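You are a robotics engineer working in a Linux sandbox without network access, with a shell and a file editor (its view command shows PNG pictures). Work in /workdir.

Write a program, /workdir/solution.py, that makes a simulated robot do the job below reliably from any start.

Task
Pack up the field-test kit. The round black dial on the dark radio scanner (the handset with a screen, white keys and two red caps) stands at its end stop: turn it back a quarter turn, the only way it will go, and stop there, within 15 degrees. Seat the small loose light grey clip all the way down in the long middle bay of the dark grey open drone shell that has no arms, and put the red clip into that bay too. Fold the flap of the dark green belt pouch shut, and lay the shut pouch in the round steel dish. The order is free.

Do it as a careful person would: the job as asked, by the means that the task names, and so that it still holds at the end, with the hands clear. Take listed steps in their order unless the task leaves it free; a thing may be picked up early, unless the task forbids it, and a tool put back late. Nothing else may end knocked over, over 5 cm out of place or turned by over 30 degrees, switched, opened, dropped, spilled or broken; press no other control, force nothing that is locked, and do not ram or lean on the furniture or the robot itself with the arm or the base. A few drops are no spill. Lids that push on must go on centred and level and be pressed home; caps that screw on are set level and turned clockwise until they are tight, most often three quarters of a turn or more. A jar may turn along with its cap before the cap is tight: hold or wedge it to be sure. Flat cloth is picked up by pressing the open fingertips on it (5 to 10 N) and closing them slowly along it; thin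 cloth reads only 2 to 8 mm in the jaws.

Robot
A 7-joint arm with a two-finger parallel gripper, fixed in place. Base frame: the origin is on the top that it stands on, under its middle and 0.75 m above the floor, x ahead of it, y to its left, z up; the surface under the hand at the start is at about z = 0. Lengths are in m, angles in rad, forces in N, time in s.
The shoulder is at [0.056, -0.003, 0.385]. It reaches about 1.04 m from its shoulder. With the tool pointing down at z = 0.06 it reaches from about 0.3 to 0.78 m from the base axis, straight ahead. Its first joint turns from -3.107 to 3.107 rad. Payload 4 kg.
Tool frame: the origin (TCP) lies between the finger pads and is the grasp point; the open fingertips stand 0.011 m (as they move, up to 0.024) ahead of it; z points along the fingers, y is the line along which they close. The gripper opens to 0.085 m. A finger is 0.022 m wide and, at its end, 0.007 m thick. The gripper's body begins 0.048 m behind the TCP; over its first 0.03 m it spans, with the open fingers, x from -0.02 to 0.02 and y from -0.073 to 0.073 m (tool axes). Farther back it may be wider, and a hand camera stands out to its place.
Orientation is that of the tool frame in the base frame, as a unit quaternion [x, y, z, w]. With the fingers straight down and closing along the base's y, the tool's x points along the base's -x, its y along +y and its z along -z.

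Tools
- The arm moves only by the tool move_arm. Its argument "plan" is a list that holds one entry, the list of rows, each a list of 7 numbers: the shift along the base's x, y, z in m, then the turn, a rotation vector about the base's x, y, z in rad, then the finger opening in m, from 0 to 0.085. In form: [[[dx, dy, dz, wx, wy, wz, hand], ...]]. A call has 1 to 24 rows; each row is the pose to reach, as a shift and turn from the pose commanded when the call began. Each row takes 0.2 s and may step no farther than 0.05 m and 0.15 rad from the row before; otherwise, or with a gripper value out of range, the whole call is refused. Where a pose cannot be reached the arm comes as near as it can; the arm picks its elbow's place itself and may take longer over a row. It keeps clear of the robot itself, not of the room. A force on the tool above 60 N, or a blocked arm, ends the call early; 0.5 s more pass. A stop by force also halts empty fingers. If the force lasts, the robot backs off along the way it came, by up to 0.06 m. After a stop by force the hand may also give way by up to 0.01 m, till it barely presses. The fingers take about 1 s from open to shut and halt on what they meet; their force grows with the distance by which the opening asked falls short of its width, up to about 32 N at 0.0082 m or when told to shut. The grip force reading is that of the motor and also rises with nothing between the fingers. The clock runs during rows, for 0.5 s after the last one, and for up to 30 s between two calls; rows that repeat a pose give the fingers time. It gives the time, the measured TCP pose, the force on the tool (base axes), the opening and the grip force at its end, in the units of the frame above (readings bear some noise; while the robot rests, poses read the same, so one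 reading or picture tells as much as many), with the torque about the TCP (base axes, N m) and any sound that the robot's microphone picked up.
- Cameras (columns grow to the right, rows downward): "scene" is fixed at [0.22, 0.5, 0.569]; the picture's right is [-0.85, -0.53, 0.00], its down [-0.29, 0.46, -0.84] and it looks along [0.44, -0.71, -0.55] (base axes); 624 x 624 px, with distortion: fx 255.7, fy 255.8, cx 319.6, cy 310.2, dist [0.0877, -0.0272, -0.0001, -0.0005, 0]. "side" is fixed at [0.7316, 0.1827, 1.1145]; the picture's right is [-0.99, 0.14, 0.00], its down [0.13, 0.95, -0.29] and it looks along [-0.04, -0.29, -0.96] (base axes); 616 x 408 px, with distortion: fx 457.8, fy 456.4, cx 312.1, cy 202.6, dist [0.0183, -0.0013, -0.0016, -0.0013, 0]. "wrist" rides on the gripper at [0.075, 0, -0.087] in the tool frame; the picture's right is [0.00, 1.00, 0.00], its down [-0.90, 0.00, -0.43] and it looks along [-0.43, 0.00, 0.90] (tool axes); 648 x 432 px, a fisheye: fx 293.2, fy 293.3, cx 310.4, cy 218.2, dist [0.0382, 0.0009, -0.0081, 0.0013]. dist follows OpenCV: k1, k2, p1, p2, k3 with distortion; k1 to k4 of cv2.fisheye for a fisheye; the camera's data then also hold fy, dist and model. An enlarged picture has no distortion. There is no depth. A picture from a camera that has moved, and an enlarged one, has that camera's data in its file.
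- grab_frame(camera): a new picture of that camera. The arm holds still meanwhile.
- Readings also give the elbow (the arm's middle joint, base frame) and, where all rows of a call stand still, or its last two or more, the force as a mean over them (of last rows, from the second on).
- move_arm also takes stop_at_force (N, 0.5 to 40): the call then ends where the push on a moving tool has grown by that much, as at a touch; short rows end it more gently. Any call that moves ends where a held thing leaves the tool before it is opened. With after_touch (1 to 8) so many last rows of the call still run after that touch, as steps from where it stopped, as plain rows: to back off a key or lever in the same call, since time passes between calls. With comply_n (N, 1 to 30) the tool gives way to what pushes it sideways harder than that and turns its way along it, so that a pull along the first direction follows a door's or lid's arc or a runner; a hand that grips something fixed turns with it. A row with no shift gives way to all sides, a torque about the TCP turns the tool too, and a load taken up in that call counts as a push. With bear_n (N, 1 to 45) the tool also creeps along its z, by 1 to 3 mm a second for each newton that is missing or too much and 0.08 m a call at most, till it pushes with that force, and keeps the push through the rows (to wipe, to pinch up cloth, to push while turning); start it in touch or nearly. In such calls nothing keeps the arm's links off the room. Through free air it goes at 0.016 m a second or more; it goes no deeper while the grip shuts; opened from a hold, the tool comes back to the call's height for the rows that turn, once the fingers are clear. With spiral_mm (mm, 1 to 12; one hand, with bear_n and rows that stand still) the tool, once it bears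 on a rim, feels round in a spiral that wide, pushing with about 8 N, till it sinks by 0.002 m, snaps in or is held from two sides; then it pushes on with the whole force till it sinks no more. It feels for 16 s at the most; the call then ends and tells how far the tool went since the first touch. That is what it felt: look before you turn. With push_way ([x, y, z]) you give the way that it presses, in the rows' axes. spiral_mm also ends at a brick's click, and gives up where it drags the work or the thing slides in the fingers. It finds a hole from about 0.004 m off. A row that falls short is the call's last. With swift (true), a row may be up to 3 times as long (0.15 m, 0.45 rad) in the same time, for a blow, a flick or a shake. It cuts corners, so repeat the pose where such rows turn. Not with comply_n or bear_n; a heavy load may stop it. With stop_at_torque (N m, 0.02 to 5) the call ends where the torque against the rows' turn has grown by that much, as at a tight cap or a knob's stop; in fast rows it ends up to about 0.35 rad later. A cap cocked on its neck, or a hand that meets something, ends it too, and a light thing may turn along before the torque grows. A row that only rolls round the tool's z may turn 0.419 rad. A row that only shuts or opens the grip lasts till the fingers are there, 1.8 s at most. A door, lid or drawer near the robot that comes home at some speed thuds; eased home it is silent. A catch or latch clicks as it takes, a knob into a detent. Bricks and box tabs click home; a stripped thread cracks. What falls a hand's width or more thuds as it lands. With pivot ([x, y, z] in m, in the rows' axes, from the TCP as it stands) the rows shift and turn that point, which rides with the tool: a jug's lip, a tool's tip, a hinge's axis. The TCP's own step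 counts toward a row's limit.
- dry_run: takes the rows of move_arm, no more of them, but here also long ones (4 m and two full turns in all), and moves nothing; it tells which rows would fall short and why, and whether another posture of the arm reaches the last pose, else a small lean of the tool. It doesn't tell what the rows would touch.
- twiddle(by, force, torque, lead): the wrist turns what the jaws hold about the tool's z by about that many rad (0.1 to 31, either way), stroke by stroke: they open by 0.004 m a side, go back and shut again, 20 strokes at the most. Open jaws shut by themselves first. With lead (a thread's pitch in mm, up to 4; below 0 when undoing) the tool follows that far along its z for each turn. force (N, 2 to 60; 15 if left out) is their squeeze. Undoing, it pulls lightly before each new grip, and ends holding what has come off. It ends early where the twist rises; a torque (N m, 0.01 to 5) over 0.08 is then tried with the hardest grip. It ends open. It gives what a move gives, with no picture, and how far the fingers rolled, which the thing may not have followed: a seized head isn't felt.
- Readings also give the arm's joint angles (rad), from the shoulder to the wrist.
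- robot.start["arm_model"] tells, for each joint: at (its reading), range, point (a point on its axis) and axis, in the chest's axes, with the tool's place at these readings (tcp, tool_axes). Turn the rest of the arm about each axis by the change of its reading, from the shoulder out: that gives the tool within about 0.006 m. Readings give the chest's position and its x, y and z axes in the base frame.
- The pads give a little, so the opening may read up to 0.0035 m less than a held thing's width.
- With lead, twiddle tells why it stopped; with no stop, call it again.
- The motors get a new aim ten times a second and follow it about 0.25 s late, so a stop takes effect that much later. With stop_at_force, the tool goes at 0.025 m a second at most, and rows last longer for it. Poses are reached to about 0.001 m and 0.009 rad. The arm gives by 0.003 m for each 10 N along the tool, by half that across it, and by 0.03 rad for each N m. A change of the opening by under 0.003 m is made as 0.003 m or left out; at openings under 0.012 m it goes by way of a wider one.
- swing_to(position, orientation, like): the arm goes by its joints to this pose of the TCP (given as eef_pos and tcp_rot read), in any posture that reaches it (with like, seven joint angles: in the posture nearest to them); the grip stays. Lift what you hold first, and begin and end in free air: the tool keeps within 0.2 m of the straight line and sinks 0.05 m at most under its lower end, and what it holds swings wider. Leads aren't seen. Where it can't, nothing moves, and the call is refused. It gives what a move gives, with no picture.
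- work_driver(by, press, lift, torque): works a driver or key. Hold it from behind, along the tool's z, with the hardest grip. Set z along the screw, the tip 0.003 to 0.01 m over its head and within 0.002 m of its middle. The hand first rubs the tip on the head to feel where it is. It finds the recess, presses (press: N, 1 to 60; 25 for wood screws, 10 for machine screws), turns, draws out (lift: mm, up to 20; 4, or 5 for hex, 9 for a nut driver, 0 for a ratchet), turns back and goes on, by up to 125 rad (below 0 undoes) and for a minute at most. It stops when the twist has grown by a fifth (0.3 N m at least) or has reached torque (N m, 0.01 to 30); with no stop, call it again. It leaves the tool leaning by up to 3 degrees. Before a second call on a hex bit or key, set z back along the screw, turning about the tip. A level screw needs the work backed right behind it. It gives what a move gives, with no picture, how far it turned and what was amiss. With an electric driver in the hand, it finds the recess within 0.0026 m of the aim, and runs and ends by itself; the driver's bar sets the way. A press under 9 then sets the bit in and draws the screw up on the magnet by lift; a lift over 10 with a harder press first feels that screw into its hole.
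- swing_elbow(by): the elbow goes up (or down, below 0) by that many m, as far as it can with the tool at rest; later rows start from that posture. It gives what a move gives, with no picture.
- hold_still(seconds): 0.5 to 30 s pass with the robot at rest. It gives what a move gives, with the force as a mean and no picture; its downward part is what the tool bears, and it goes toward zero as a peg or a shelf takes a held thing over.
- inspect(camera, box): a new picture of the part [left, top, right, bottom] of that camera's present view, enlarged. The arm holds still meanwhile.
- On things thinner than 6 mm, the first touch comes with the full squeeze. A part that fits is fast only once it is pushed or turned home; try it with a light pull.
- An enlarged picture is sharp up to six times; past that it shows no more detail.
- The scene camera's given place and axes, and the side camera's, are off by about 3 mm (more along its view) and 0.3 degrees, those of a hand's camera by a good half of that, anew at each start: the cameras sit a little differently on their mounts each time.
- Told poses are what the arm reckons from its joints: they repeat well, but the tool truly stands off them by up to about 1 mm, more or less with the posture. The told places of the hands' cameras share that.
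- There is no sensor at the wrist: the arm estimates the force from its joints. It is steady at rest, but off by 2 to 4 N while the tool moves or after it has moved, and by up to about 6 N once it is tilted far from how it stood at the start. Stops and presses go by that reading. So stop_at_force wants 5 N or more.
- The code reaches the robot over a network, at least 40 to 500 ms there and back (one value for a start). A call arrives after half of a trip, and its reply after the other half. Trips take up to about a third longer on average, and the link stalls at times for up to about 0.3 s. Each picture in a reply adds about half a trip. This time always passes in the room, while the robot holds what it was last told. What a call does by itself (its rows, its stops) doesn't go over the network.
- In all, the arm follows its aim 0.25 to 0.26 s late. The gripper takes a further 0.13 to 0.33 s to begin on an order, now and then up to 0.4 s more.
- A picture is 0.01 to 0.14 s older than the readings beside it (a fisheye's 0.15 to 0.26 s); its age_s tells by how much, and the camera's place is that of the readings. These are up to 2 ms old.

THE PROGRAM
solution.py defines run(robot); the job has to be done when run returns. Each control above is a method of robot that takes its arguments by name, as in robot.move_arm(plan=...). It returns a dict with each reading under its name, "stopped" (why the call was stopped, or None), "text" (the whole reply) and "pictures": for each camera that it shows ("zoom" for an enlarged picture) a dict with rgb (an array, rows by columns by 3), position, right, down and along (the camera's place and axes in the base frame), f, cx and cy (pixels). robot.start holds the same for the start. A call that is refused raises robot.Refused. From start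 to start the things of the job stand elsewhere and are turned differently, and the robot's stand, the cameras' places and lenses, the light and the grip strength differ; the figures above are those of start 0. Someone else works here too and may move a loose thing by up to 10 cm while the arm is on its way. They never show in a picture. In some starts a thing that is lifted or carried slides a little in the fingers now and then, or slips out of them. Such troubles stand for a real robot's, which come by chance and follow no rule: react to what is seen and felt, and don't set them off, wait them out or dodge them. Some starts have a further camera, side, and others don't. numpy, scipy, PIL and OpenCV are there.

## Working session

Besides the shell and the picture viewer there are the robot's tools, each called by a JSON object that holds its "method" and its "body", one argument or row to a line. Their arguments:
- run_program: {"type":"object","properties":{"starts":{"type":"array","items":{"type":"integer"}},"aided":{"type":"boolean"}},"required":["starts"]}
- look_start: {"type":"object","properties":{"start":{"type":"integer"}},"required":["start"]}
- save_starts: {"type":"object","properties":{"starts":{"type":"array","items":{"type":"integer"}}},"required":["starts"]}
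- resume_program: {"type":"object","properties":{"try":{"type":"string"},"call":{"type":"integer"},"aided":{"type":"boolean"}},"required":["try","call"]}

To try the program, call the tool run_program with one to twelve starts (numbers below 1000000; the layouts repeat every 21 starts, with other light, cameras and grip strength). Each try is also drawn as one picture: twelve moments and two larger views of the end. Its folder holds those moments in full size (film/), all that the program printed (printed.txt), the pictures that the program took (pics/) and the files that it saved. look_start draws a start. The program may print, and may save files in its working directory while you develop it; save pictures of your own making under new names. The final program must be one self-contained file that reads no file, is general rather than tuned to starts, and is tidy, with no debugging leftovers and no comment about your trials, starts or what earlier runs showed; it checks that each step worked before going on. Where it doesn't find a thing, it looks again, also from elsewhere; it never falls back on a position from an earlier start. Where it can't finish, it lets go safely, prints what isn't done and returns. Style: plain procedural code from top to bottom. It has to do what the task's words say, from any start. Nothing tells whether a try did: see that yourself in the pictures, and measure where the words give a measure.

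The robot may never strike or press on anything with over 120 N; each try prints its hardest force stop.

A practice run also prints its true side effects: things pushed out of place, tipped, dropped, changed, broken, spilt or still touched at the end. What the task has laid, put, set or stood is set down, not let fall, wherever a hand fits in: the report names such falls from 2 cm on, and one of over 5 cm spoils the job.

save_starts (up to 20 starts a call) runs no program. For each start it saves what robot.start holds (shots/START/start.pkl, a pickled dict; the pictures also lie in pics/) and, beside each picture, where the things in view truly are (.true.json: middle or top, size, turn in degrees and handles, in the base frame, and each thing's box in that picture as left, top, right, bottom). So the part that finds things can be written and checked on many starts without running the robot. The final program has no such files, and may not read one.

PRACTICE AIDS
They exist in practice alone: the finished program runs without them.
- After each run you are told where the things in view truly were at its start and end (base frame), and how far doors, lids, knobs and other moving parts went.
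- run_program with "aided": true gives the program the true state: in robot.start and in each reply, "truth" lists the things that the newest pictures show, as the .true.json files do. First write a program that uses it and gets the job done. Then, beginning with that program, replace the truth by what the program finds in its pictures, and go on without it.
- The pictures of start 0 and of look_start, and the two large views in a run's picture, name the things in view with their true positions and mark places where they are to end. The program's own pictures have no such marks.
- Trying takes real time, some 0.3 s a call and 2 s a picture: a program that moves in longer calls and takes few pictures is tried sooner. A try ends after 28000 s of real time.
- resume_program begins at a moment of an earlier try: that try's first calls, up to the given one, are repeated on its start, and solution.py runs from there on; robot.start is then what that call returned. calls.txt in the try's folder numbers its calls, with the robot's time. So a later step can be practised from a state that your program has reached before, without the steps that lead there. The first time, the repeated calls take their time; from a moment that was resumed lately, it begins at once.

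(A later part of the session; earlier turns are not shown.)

View /workdir/dev/m1.png

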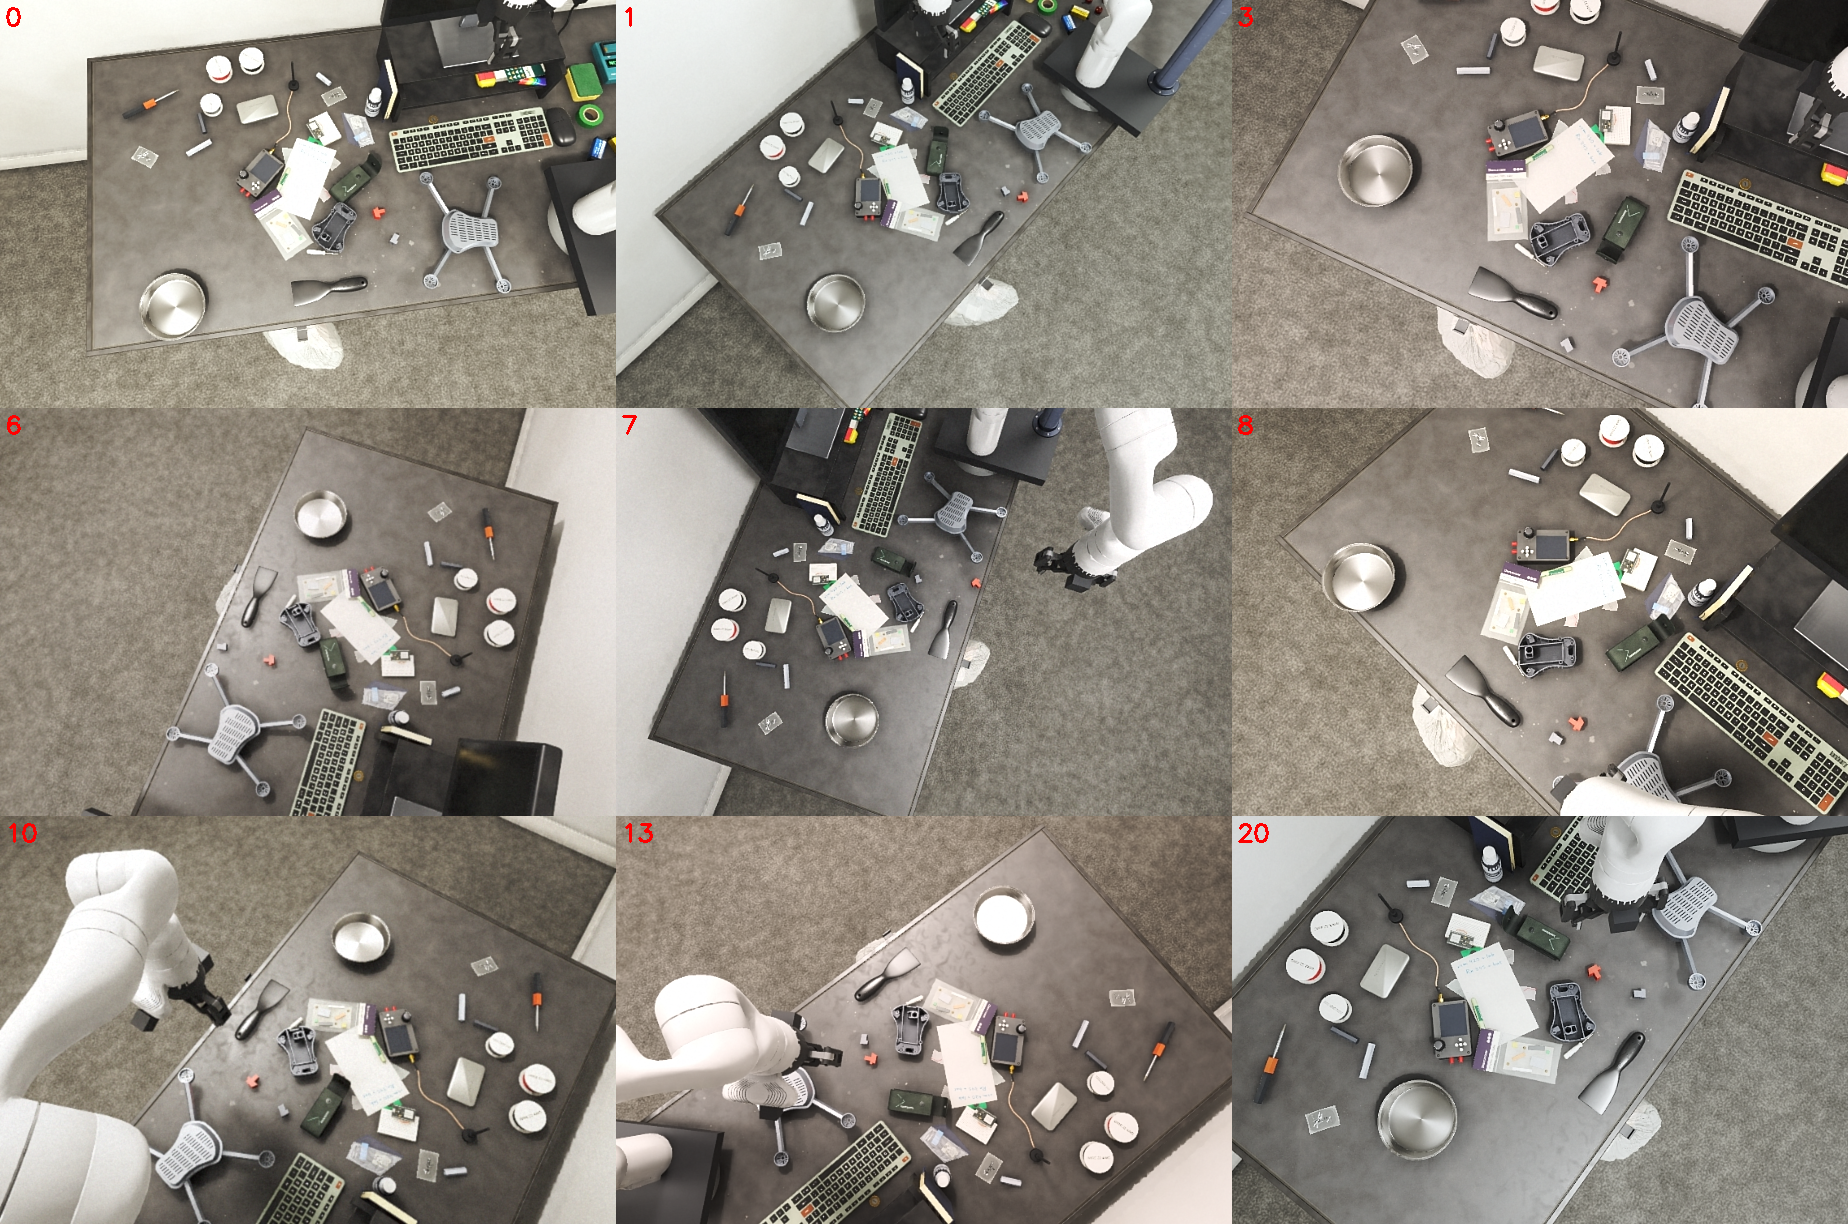

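```bash
cd /workdir; cat > dev/base.py <<'E'
import numpy as np, cv2, pickle, os
from scipy.spatial.transform import Rotation as Rot

class S: pass
def unit(v):
    v=np.asarray(v,float); return v/np.linalg.norm(v)
def tool_rot(az, tilt=0.0, roll=0.0):
    R0=np.array([[-1,0,0],[0,1,0],[0,0,-1.0]])
    return (Rot.from_euler('z',az)*Rot.from_euler('y',-tilt)).as_matrix()@R0@Rot.from_euler('z',roll).as_matrix()
def note(r):
    S.last=r
    S.p=np.array(r['eef_pos']); S.R=Rot.from_quat(r['tcp_rot']).as_matrix()
    return r
def init(robot):
    S.robot=robot; note(robot.start); S.hand=0.085; S.n=0
def goto(p,R=None,hand=None,step=0.04,astep=0.12,hold=0,**kw):
    if hand is not None: S.hand=hand
    R=S.R if R is None else R
    while True:
        d=np.asarray(p)-S.p; w=Rot.from_matrix(R@S.R.T).as_rotvec()
        n=int(max(1,np.ceil(np.linalg.norm(d)/step),np.ceil(np.linalg.norm(w)/astep)))
        m=min(n,24-hold)
        rows=[[*(d*k/n),*(w*k/n),S.hand] for k in range(1,m+1)]
        rows+= [rows[-1]]*hold
        r=note(S.robot.move_arm(plan=[[[float(x) for x in q] for q in rows]],**kw))
        if m==n or r['stopped']: return r
def save(name,pic,r=None):
    S.n+=1
    pickle.dump({'pic':pic,'r':{k:v for k,v in (r or S.last).items() if k!='pictures'}},open(f'{S.n:02d}_{name}.pkl','wb'))
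    cv2.imwrite(f'{S.n:02d}_{name}.png',pic['rgb'][:,:,::-1])
def project(cam,P):
    P=np.asarray(P,float); d=P-cam['position']
    x=d@cam['right']; y=d@cam['down']; z=d@cam['along']
    m=cam.get('model'); k=cam.get('dist')
    if m=='fisheye':
        r=np.hypot(x,y)+1e-12; t=np.arctan2(r,z); t2=t*t
        s=t*(1+t2*(k[0]+t2*(k[1]+t2*(k[2]+t2*k[3]))))/r; u=x*s; v=y*s
    else:
        u=x/z; v=y/z
        if m=='radial':
            r2=u*u+v*v; g=1+r2*(k[0]+r2*(k[1]+r2*k[4]))
            u,v=u*g+2*k[2]*u*v+k[3]*(r2+2*u*u), v*g+k[2]*(r2+2*v*v)+2*k[3]*u*v
    return np.stack([cam['cx']+cam['f']*u,cam['cy']+cam.get('fy',cam['f'])*v],-1)
def zoom(name,camname,cam,P,size):
    c=project(cam,P); h=size/2/np.linalg.norm(np.asarray(P)-cam['position'])*cam['f']
    H,W=cam['rgb'].shape[:2]
    box=[int(max(0,c[0]-h)),int(max(0,c[1]-h)),int(min(W,c[0]+h)),int(min(H,c[1]+h))]
    r=S.robot.inspect(camera=camname,box=box)
    save(name,r['pictures']['zoom'],r); return r
def truth(r,name):
    for t in r['truth']:
        if t['name']==name: return t
E
cat > dev/e1.py <<'E'
def run(robot):
    print(os.getcwd(), os.listdir('.'), os.path.exists('/workdir/dev'))
    init(robot)
    print(type(robot.start['truth']), robot.start['truth'] if not isinstance(robot.start['truth'],list) else robot.start['truth'][:2])
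    r=goto([0.5,-0.1,0.25],tool_rot(0))
    print(r['text']); print(r.keys(), r['pictures'].keys())
    cam=r['pictures'].get('wrist') or robot.grab_frame(camera='wrist')['pictures']['wrist']
    save('w',cam)
    r=goto([0.52,-0.1,0.14],tool_rot(0))
    r=robot.grab_frame(camera='wrist'); print(r['text']); cam=r['pictures']['wrist']; save('w',cam)
    r=zoom('grey','wrist',cam,[0.499,-0.023,0.01],0.06); print(r['text']); print({k:(v if k!='rgb' else v.shape) for k,v in r['pictures']['zoom'].items()})
    zoom('red','wrist',cam,[0.526,-0.094,0.01],0.06)
    zoom('pouch','wrist',cam,[0.56,-0.19,0.02],0.17)
    r=goto([0.68,-0.063,0.14],tool_rot(0))
    cam=robot.grab_frame(camera='wrist')['pictures']['wrist']; save('w',cam)
    zoom('shell','wrist',cam,[0.647,-0.063,0.01],0.15)
    r=goto([0.80,-0.22,0.16],tool_rot(-0.28,0.4))
    print(r['text'])
    cam=robot.grab_frame(camera='wrist')['pictures']['wrist']; save('w',cam)
    zoom('scan','wrist',cam,[0.82,-0.24,0.02],0.16)
    zoom('dial','wrist',cam,[0.847,-0.235,0.03],0.06)
    cam=robot.grab_frame(camera='side')['pictures']['side']
    zoom('side','side',cam,[0.56,-0.1,0.02],0.3)
    cam=robot.grab_frame(camera='scene')['pictures']['scene']
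    zoom('scene','scene',cam,[0.56,-0.1,0.02],0.3)
E
cat dev/base.py dev/e1.py > solution.py
```

```text
(no output)
```

{"method": "run_program", "body": {
  "starts": [0],
  "aided": true
}}

```text
start 0: the program ran to its end; ended at 14 s after 18 calls; force stops 0; side effects: none; picture: runs/003_start0/film.png
truly, at the start (base frame, m): scanner tuning dial middle [0.847, -0.235, 0.034], turned to 180.0 degrees (shut 0.0, open 180.0); grey printed clip middle [0.499, -0.023, 0.01], turned -84.0 degrees; spare shell bay top [0.647, -0.063, 0.002], turned -131.0 degrees; red printed clip middle [0.526, -0.094, 0.011], turned 156.0 degrees; pouch flap middle [0.522, -0.218, 0.019], turned to -0.0 degrees (shut 93.0, open 0.0); nylon belt pouch middle [0.585, -0.176, 0.016], turned -146.0 degrees; steel parts dish middle [1.037, 0.067, 0.021], turned 139.0 degrees; desktop computer middle [0.237, -0.473, 0.341], turned -178.0 degrees; computer power button middle [0.171, -0.435, 0.147], slid to -0.0 (shut 0.0, open 0.002); monitor riser middle [0.237, -0.453, 0.069], turned -178.0 degrees; earbud case lid middle [0.21, -0.405, 0.066], turned to -0.0 degrees (shut 0.0, open 110.0); earbud case middle [0.188, -0.406, 0.066], turned -178.0 degrees; lid middle [0.493, -0.379, 0.099], turned 155.0 degrees; pocket notebook middle [0.459, -0.399, 0.072], turned -178.0 degrees; f eight key middle [0.278, -0.31, 0.01], slid to -0.0 (shut 0.0, open 0.001); f seven key middle [0.296, -0.309, 0.01], slid to -0.0 (shut 0.0, open 0.001)
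truly, at the end (base frame, m): scanner tuning dial middle [0.847, -0.235, 0.034], turned to 180.0 degrees (shut 0.0, open 180.0); grey printed clip middle [0.499, -0.023, 0.01], turned -84.0 degrees; spare shell bay top [0.647, -0.063, 0.002], turned -131.0 degrees; red printed clip middle [0.526, -0.094, 0.011], turned 156.0 degrees; pouch flap middle [0.522, -0.218, 0.019], turned to -0.0 degrees (shut 93.0, open 0.0); nylon belt pouch middle [0.585, -0.176, 0.016], turned -146.0 degrees; steel parts dish middle [1.037, 0.067, 0.021], turned 139.0 degrees; scanner level down button middle [0.813, -0.209, 0.029], slid to -0.0 (shut 0.0, open 0.001); scanner power button middle [0.82, -0.202, 0.029], slid to -0.0 (shut 0.0, open 0.001); scanner hold button middle [0.814, -0.196, 0.029], slid to -0.0 (shut 0.0, open 0.001); scanner sweep button middle [0.826, -0.208, 0.029], slid to -0.0 (shut 0.0, open 0.001); scanner level up button middle [0.827, -0.196, 0.029], slid to -0.0 (shut 0.0, open 0.001); radio scanner middle [0.807, -0.238, 0.013], turned -136.0 degrees; dust cap middle [0.843, -0.186, 0.017], turned -136.0 degrees; dust cap middle [0.856, -0.199, 0.017], turned -136.0 degrees; felt marker middle [0.764, -0.198, 0.006], turned -34.0 degrees
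truly, parts that move: scanner tuning dial turns from 0 (shut) to 180 (open) degrees: 180 at the start, 180 to 180 on the way, 180 at the end; pouch flap turns from 93 (shut) to 0 (open) degrees: -0 at the start, -0 to -0 on the way, -0 at the end; computer power button slides from 0 (shut) to 2 (open) mm: -0 at the start, -0 to -0 on the way, -0 at the end; earbud case lid turns from 0 (shut) to 110 (open) degrees: -0 at the start, -0 to -0 on the way, -0 at the end; f eight key slides from 0 (shut) to 1 (open) mm: -0 at the start, -0 to -0 on the way, -0 at the end; f seven key slides from 0 (shut) to 1 (open) mm: -0 at the start, -0 to -0 on the way, -0 at the end; left control key slides from 0 (shut) to 1 (open) mm: -0 at the start, -0 to -0 on the way, -0 at the end; left shift key slides from 0 (shut) to 1 (open) mm: -0 at the start, -0 to -0 on the way, -0 at the end
/workdir/runs/003_start0 ['.link', 'solution.py', 'printed.txt', 'pics'] True
<class 'list'> [{'name': 'scanner tuning dial', 'centre': [0.847, -0.235, 0.034], 'handles': [[0.847, -0.235, 0.035]], 'moves': 'turns', 'axis': [0.0, 0.0, -1.0], 'pivot': [0.847, -0.235, 0.026], 'now': 180.0, 'shut_open': [0.0, 180.0]}, {'name': 'grey printed clip', 'centre': [0.499, -0.023, 0.01], 'size': [0.027, 0.027, 0.019], 'yaw': -84.0, 'tilt': 0, 'foot_top_z': [0.0, 0.019]}]
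clock: 2.7
eef_pos: [0.5002, -0.0996, 0.2499]
tcp_rot: [0.0, 1.0, -0.001, -0.001]
contact_force: [0.0, -0.1, -0.1]
ft_torque: [-0.01, 0.0, -0.08]
grip_width: 0.0853
gripper_force: 0.0
joint angles: [-0.199, 0.504, 0.038, 1.73, -0.021, 0.909, -2.897]
elbow: [0.259, -0.045, 0.7531]
joints allow a turn about the tool's z of: [1.222, -6.283]
chest position: [-0.0002, 0.0001, 0.3847]
chest axes: [[1.0, 0.0001, 0.0], [-0.0001, 1.0, 0.0], [0.0, 0.0, 1.0]]
dict_keys(['stopped', 'text', 'clock', 'eef_pos', 'tcp_rot', 'contact_force', 'ft_torque', 'grip_width', 'gripper_force', 'joint angles', 'elbow', "joints allow a turn about the tool's z of", 'chest position', 'chest axes', 'truth', 'pictures']) dict_keys([])
taken
7.44 times; it has an f, cx and cy of its own
{'position': array([ 0.4441, -0.0999,  0.2277]), 'right': array([5.0e-04, 1.0e+00, 1.1e-03]), 'down': array([ 0.9021, -0.001 ,  0.4317]), 'along': array([ 4.317e-01,  8.000e-04, -9.021e-01]), 'f': 2181.1, 'cx': -457.2, 'cy': 786.2, 'age_s': 0.23, 'rgb': (648, 648, 3)}
clock: 11.1
eef_pos: [0.8005, -0.2202, 0.1611]
tcp_rot: [0.135, 0.97, -0.027, 0.201]
contact_force: [0.4, -0.2, 0.1]
ft_torque: [-0.04, 0.09, -0.14]
grip_width: 0.0853
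gripper_force: 0.0
joint angles: [-0.173, 1.077, 0.305, 0.977, -0.405, 0.726, -2.899]
elbow: [0.4249, -0.0701, 0.5819]
joints allow a turn about the tool's z of: [0.349, -6.283]
chest position: [-0.0002, 0.0001, 0.3847]
chest axes: [[1.0, 0.0, 0.0], [0.0, 1.0, 0.0], [0.0, 0.0, 1.0]]
```

```bash
cd /workdir; ls -R runs/003_start0; cat runs/003_start0/calls.txt; cat > dev/tile.py <<'E'
import sys, cv2, numpy as np
out=sys.argv[1]; n=int(sys.argv[2]); sz=int(sys.argv[3]); fs=sys.argv[4:]
ims=[]
for f in fs:
    im=cv2.imread(f); s=sz/max(im.shape[:2]); im=cv2.resize(im,None,fx=s,fy=s,interpolation=cv2.INTER_AREA if s<1 else cv2.INTER_CUBIC)
    lab='/'.join(f.split('/')[-2:])[-34:]
    cv2.putText(im,lab,(3,14),0,0.45,(0,0,0),3);cv2.putText(im,lab,(3,14),0,0.45,(0,255,255),1)
    ims.append(im)
H=max(i.shape[0] for i in ims); W=max(i.shape[1] for i in ims)
R=(len(ims)+n-1)//n
M=np.zeros((R*H,n*W,3),np.uint8)
for k,i in enumerate(ims):
    M[(k//n)*H:(k//n)*H+i.shape[0],(k%n)*W:(k%n)*W+i.shape[1]]=i
cv2.imwrite(out,M)
E
cd runs/003_start0; python3 ../../dev/tile.py ../../dev/m1.png 3 640 03*.png 04*.png 05*.png 07*.png 09*.png 10*.png;  python3 ../../dev/tile.py ../../dev/m2.png 3 640 01*.png 02*.png 06*.png 08*.png 11*.png 12*.png
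```

```text
runs/003_start0:
01_w.pkl
01_w.png
02_w.pkl
02_w.png
03_grey.pkl
03_grey.png
04_red.pkl
04_red.png
05_pouch.pkl
05_pouch.png
06_w.pkl
06_w.png
07_shell.pkl
07_shell.png
08_w.pkl
08_w.png
09_scan.pkl
09_scan.png
10_dial.pkl
10_dial.png
11_side.pkl
11_side.png
12_scene.pkl
12_scene.png
calls.txt
film
film.png
pics
printed.txt
solution.py

runs/003_start0/film:
00_0s.png
01_0s.png
02_5s.png
03_5s.png
04_5s.png
05_11s.png
06_11s.png
07_14s.png
08_14s.png
09_14s.png
10_14s.png
11_14s.png

runs/003_start0/pics:
000_scene.json
000_scene.png
000_side.json
000_side.png
000_wrist.json
000_wrist.png
002_wrist.json
002_wrist.png
004_wrist.json
004_wrist.png
005_zoom.json
005_zoom.png
007_zoom.json
007_zoom.png
008_zoom.json
008_zoom.png
010_wrist.json
010_wrist.png
011_zoom.json
011_zoom.png
014_wrist.json
014_wrist.png
015_zoom.json
015_zoom.png
016_zoom.json
016_zoom.png
017_side.json
017_side.png
018_zoom.json
018_zoom.png
019_scene.json
019_scene.png
020_zoom.json
020_zoom.png
1 2.7 s move_arm
2 3.0 s grab_frame
3 4.5 s move_arm
4 4.8 s grab_frame
5 5.3 s inspect
6 5.8 s inspect
7 6.3 s inspect
8 8.3 s move_arm
9 8.6 s grab_frame
10 9.0 s inspect
11 11.1 s move_arm
12 11.4 s grab_frame
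13 11.8 s inspect
14 12.3 s inspect
15 12.8 s grab_frame
16 13.3 s inspect
17 13.7 s grab_frame
18 14.2 s inspect
```

View /workdir/dev/m1.png

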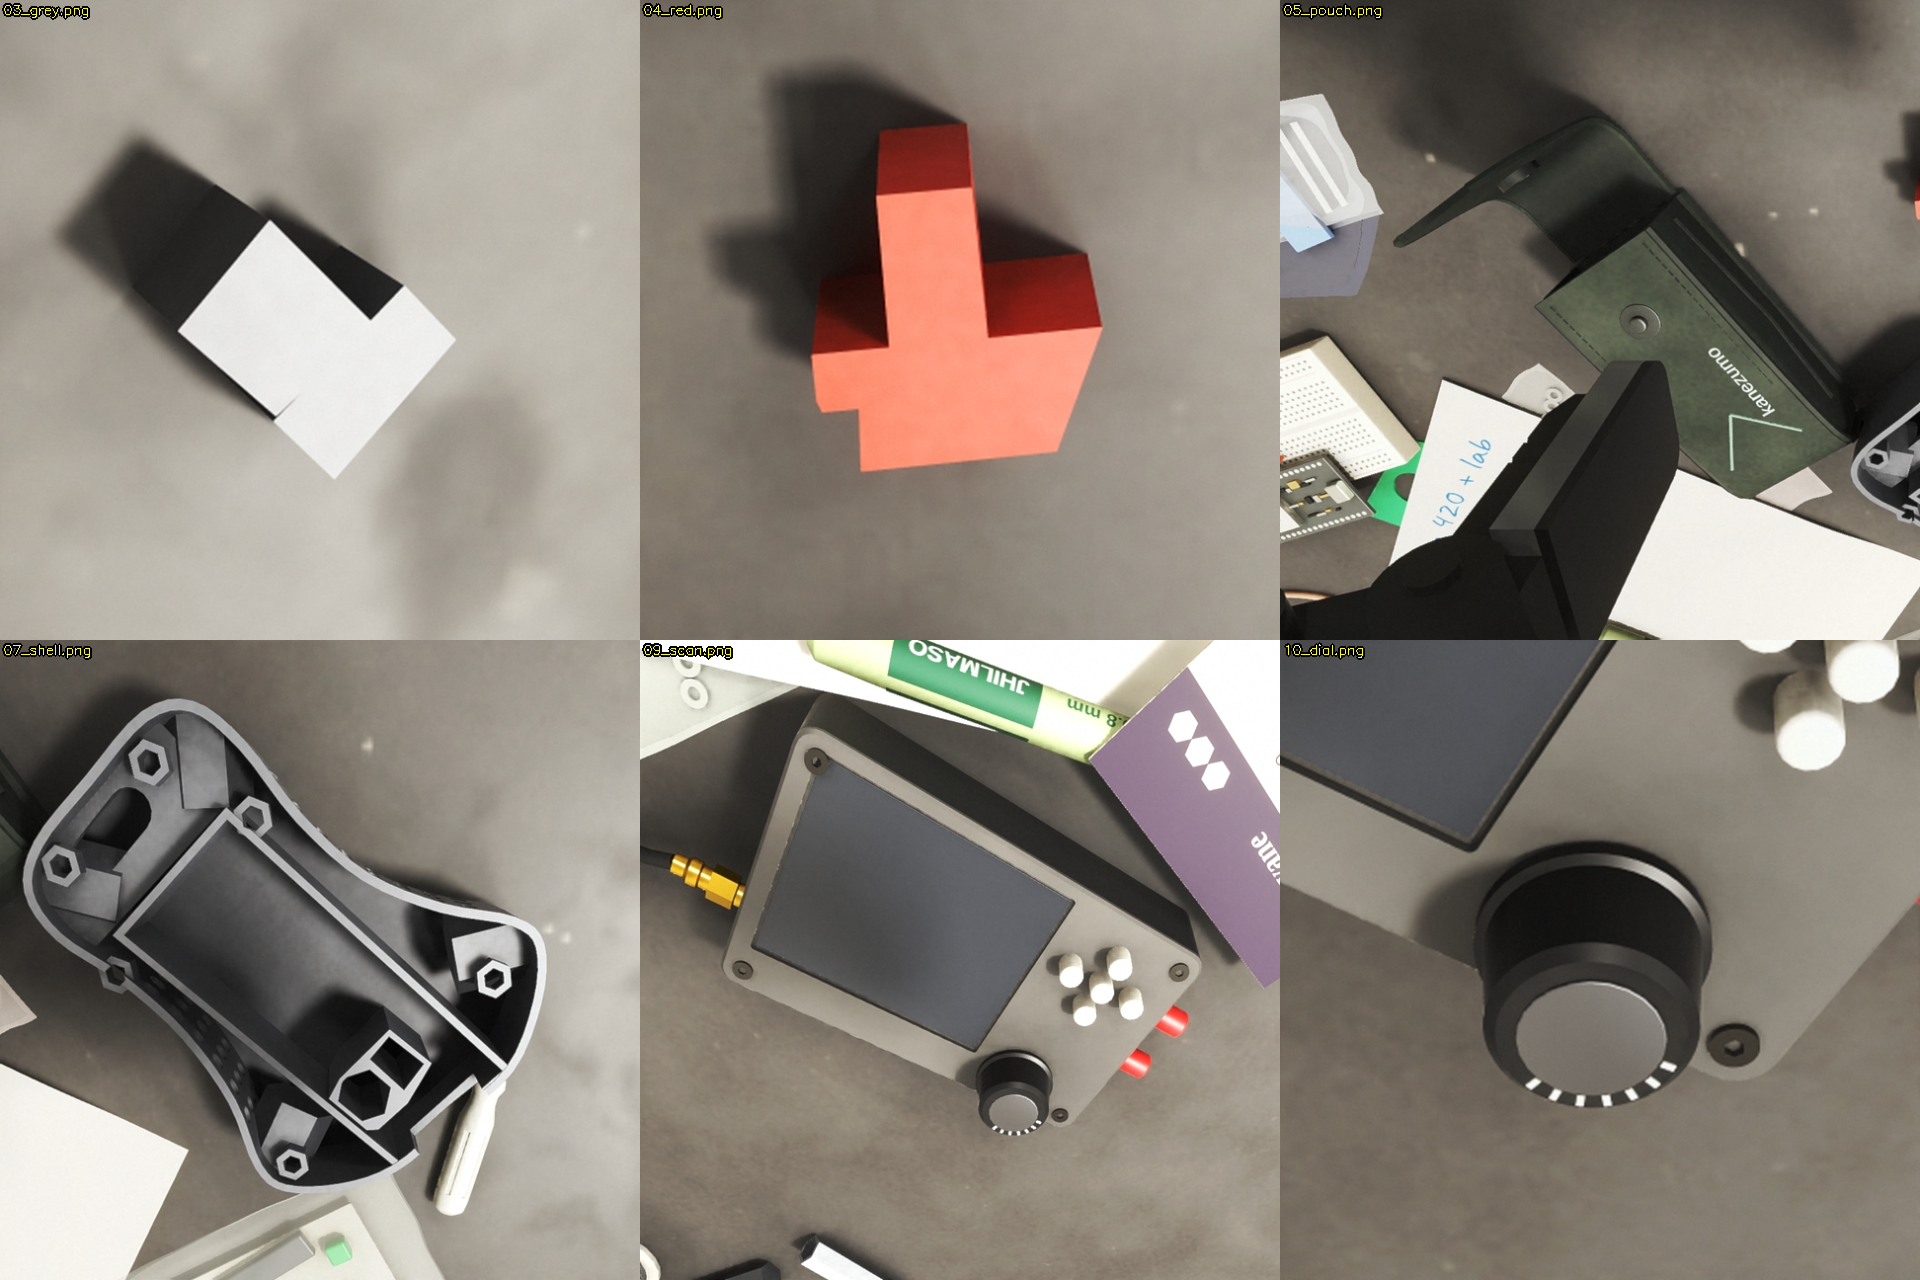

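View /workdir/dev/m2.png

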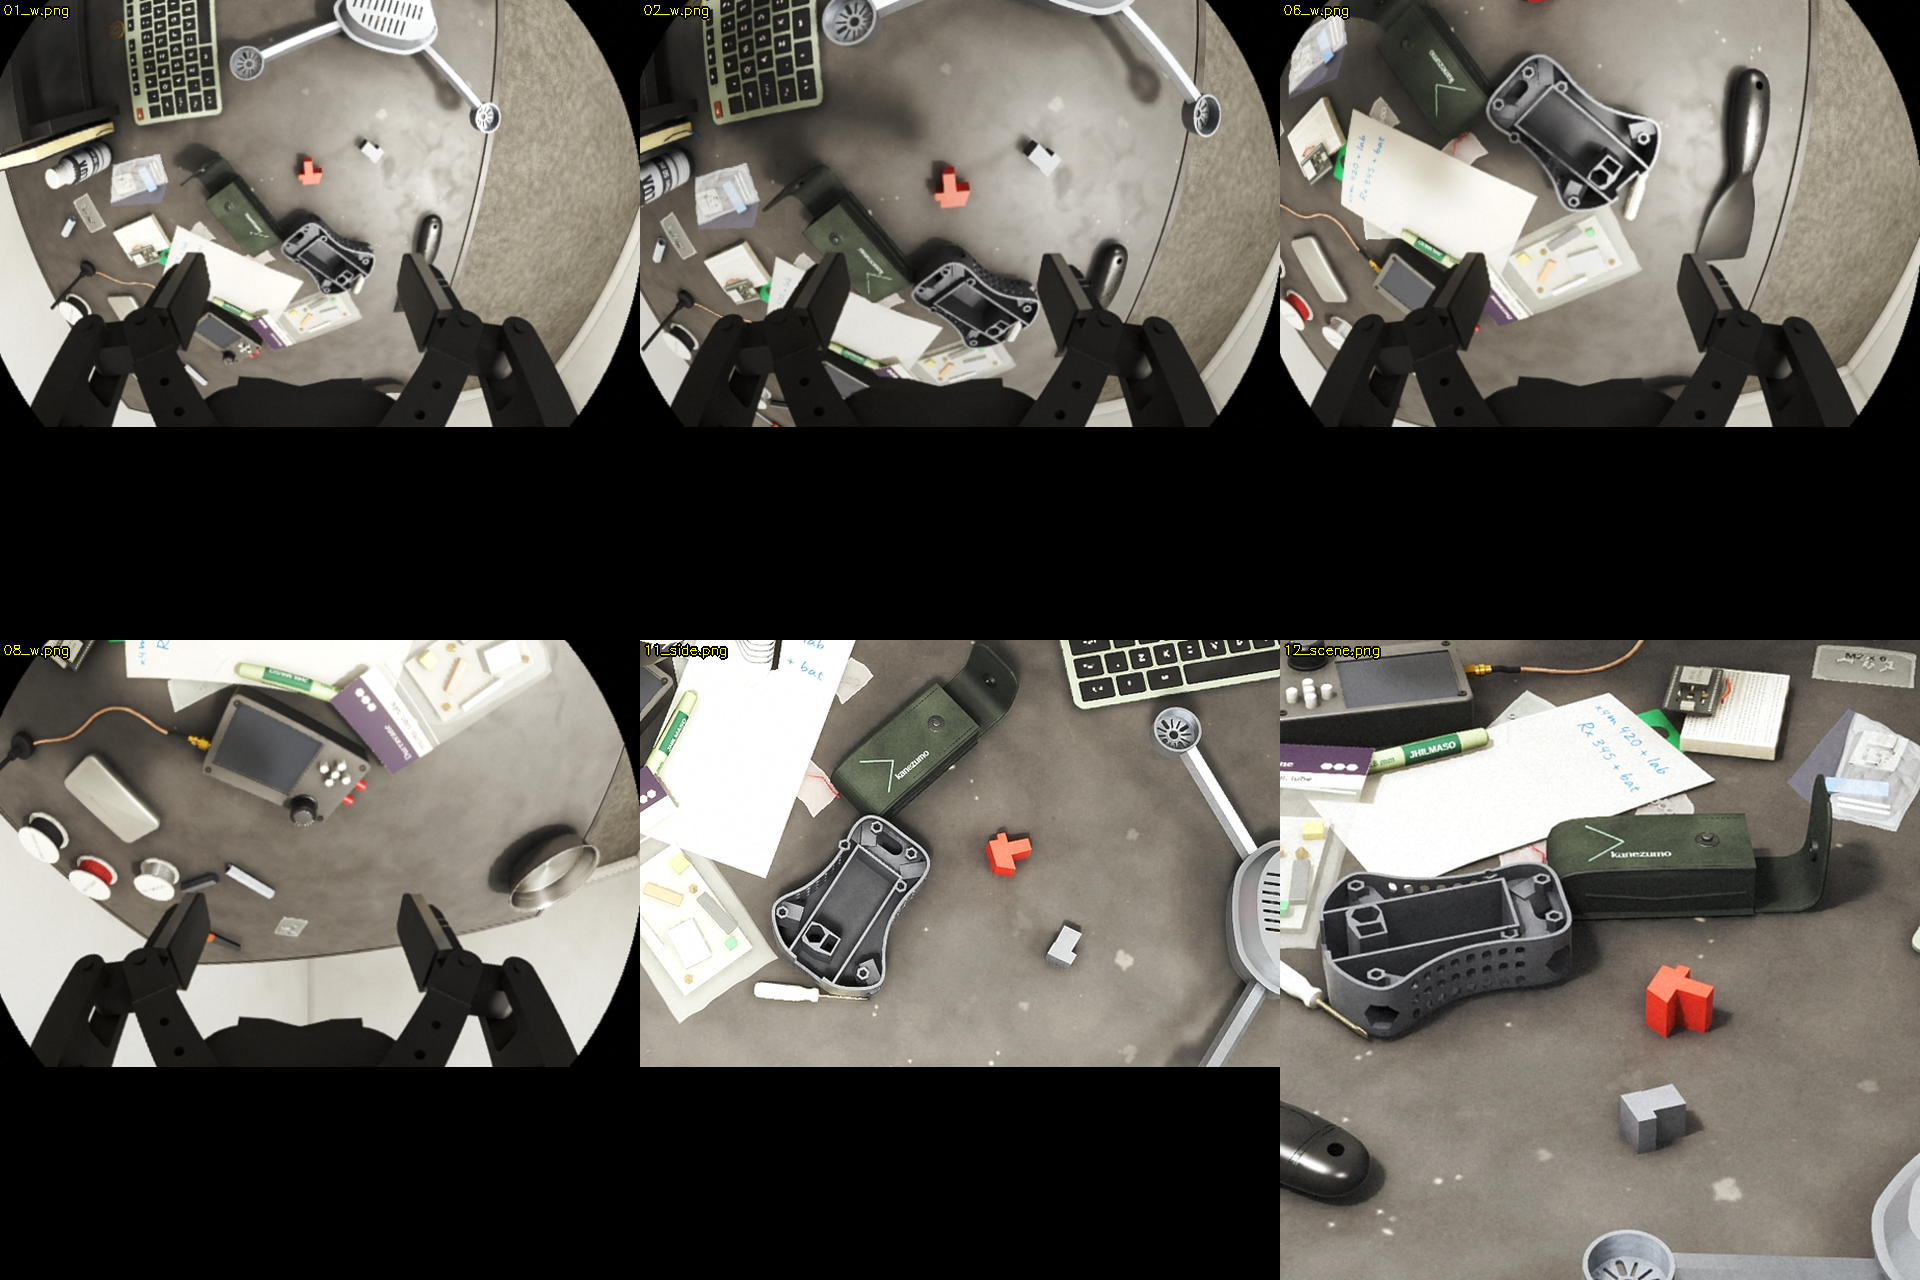

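```bash
cd /workdir; cat > dev/e1.py <<'E'
CAM=np.array([0.075,0,-0.087])
def view(name,campos,R,P,size):
    goto(np.array(campos)-R@CAM,R,hold=1)
    cam=S.robot.grab_frame(camera='wrist')['pictures']['wrist']
    zoom(name,'wrist',cam,P,size); return cam
def run(robot):
    init(robot)
    goto([0.5,-0.1,0.25],tool_rot(0))
    R=tool_rot(0)
    for nm,P,sz in [('grey',[0.499,-0.023,0.019],0.06),('red',[0.526,-0.094,0.021],0.06),('shell',[0.647,-0.063,0.03],0.16),('pouch',[0.57,-0.186,0.03],0.18)]:
        P=np.array(P)
        h=0.17 if sz<0.1 else 0.2
        view(nm,P+[0,0,h],R,P,sz)
        view(nm,P+[-0.08,0,h],R,P,sz)
        view(nm,P+[0,0.09,h],R,P,sz)
        view(nm,P+[0,-0.07,h],R,P,sz)
    goto([0.7,-0.2,0.2],tool_rot(-0.28,0.2))
    P=np.array([0.83,-0.235,0.03])
    R=tool_rot(-0.28,0.35)
    view('scan',P+[-0.09,0.02,0.17],R,P,0.18)
    view('scan',P+[-0.12,0.10,0.17],R,P,0.18)
    view('scan',P+[-0.14,-0.06,0.17],R,P,0.18)
    P=np.array([1.037,0.067,0.02]); R=tool_rot(0.05,0.6)
    goto([0.8,0.0,0.2],R)
    view('dish',P+[-0.25,0,0.2],R,P,0.22)
    view('dish',P+[-0.25,0.1,0.2],R,P,0.22)
    print(S.last['text'])
    cam=robot.grab_frame(camera='scene')['pictures']['scene']
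    zoom('scene','scene',cam,S.p,0.3)
E
cat dev/base.py dev/e1.py > solution.py
```

```text
(no output)
```

{"method": "run_program", "body": {
  "starts": [0],
  "aided": true
}}

```text
start 0: the program ran to its end; ended at 66 s after 68 calls; force stops 0; side effects: none; picture: runs/004_start0/film.png
truly, at the start (base frame, m): scanner tuning dial middle [0.847, -0.235, 0.034], turned to 180.0 degrees (shut 0.0, open 180.0); grey printed clip middle [0.499, -0.023, 0.01], turned -84.0 degrees; spare shell bay top [0.647, -0.063, 0.002], turned -131.0 degrees; red printed clip middle [0.526, -0.094, 0.011], turned 156.0 degrees; pouch flap middle [0.522, -0.218, 0.019], turned to -0.0 degrees (shut 93.0, open 0.0); nylon belt pouch middle [0.585, -0.176, 0.016], turned -146.0 degrees; steel parts dish middle [1.037, 0.067, 0.021], turned 139.0 degrees; desktop computer middle [0.237, -0.473, 0.341], turned -178.0 degrees; computer power button middle [0.171, -0.435, 0.147], slid to -0.0 (shut 0.0, open 0.002); monitor riser middle [0.237, -0.453, 0.069], turned -178.0 degrees; earbud case lid middle [0.21, -0.405, 0.066], turned to -0.0 degrees (shut 0.0, open 110.0); earbud case middle [0.188, -0.406, 0.066], turned -178.0 degrees; lid middle [0.493, -0.379, 0.099], turned 155.0 degrees; pocket notebook middle [0.459, -0.399, 0.072], turned -178.0 degrees; f eight key middle [0.278, -0.31, 0.01], slid to -0.0 (shut 0.0, open 0.001); f seven key middle [0.296, -0.309, 0.01], slid to -0.0 (shut 0.0, open 0.001)
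truly, at the end (base frame, m): scanner tuning dial middle [0.847, -0.235, 0.034], turned to 180.0 degrees (shut 0.0, open 180.0); grey printed clip middle [0.499, -0.023, 0.01], turned -84.0 degrees; spare shell bay top [0.647, -0.063, 0.002], turned -131.0 degrees; red printed clip middle [0.526, -0.094, 0.011], turned 156.0 degrees; pouch flap middle [0.522, -0.218, 0.019], turned to -0.0 degrees (shut 93.0, open 0.0); nylon belt pouch middle [0.585, -0.176, 0.016], turned -146.0 degrees; steel parts dish middle [1.037, 0.067, 0.021], turned 139.0 degrees; plastic spatula middle [0.672, 0.072, 0.011], turned 1.0 degrees; small screwdriver middle [0.676, -0.016, 0.005], turned 167.0 degrees; printer spares bag middle [0.769, -0.101, 0.012], turned -64.0 degrees; printed socket block middle [0.665, -0.048, 0.017], turned 180.0 degrees; spare drone shell middle [0.64, -0.072, 0.016], turned 180.0 degrees; felt marker middle [0.764, -0.198, 0.006], turned -34.0 degrees
truly, parts that move: scanner tuning dial turns from 0 (shut) to 180 (open) degrees: 180 at the start, 180 to 180 on the way, 180 at the end; pouch flap turns from 93 (shut) to 0 (open) degrees: -0 at the start, -0 to -0 on the way, -0 at the end; computer power button slides from 0 (shut) to 2 (open) mm: -0 at the start, -0 to -0 on the way, -0 at the end; earbud case lid turns from 0 (shut) to 110 (open) degrees: -0 at the start, -0 to -0 on the way, -0 at the end; f eight key slides from 0 (shut) to 1 (open) mm: -0 at the start, -0 to -0 on the way, -0 at the end; f seven key slides from 0 (shut) to 1 (open) mm: -0 at the start, -0 to -0 on the way, -0 at the end; left control key slides from 0 (shut) to 1 (open) mm: -0 at the start, -0 to -0 on the way, -0 at the end; left shift key slides from 0 (shut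) to 1 (open) mm: -0 at the start, -0 to -0 on the way, -0 at the end
clock: 64.5
eef_pos: [0.8973, 0.1723, 0.1907]
tcp_rot: [-0.024, 0.955, 0.007, 0.296]
contact_force: [0.3, -0.5, -0.4]
ft_torque: [0.03, -0.1, -0.17]
grip_width: 0.0853
gripper_force: 0.1
joint angles: [0.429, 1.201, 0.616, 0.768, -0.641, 0.7, -3.063]
elbow: [0.4208, 0.1579, 0.534]
joints allow a turn about the tool's z of: [0.0, -6.283]
chest position: [-0.0002, 0.0001, 0.3847]
chest axes: [[1.0, 0.0001, 0.0], [-0.0001, 1.0, 0.0], [0.0, 0.0, 1.0]]
```

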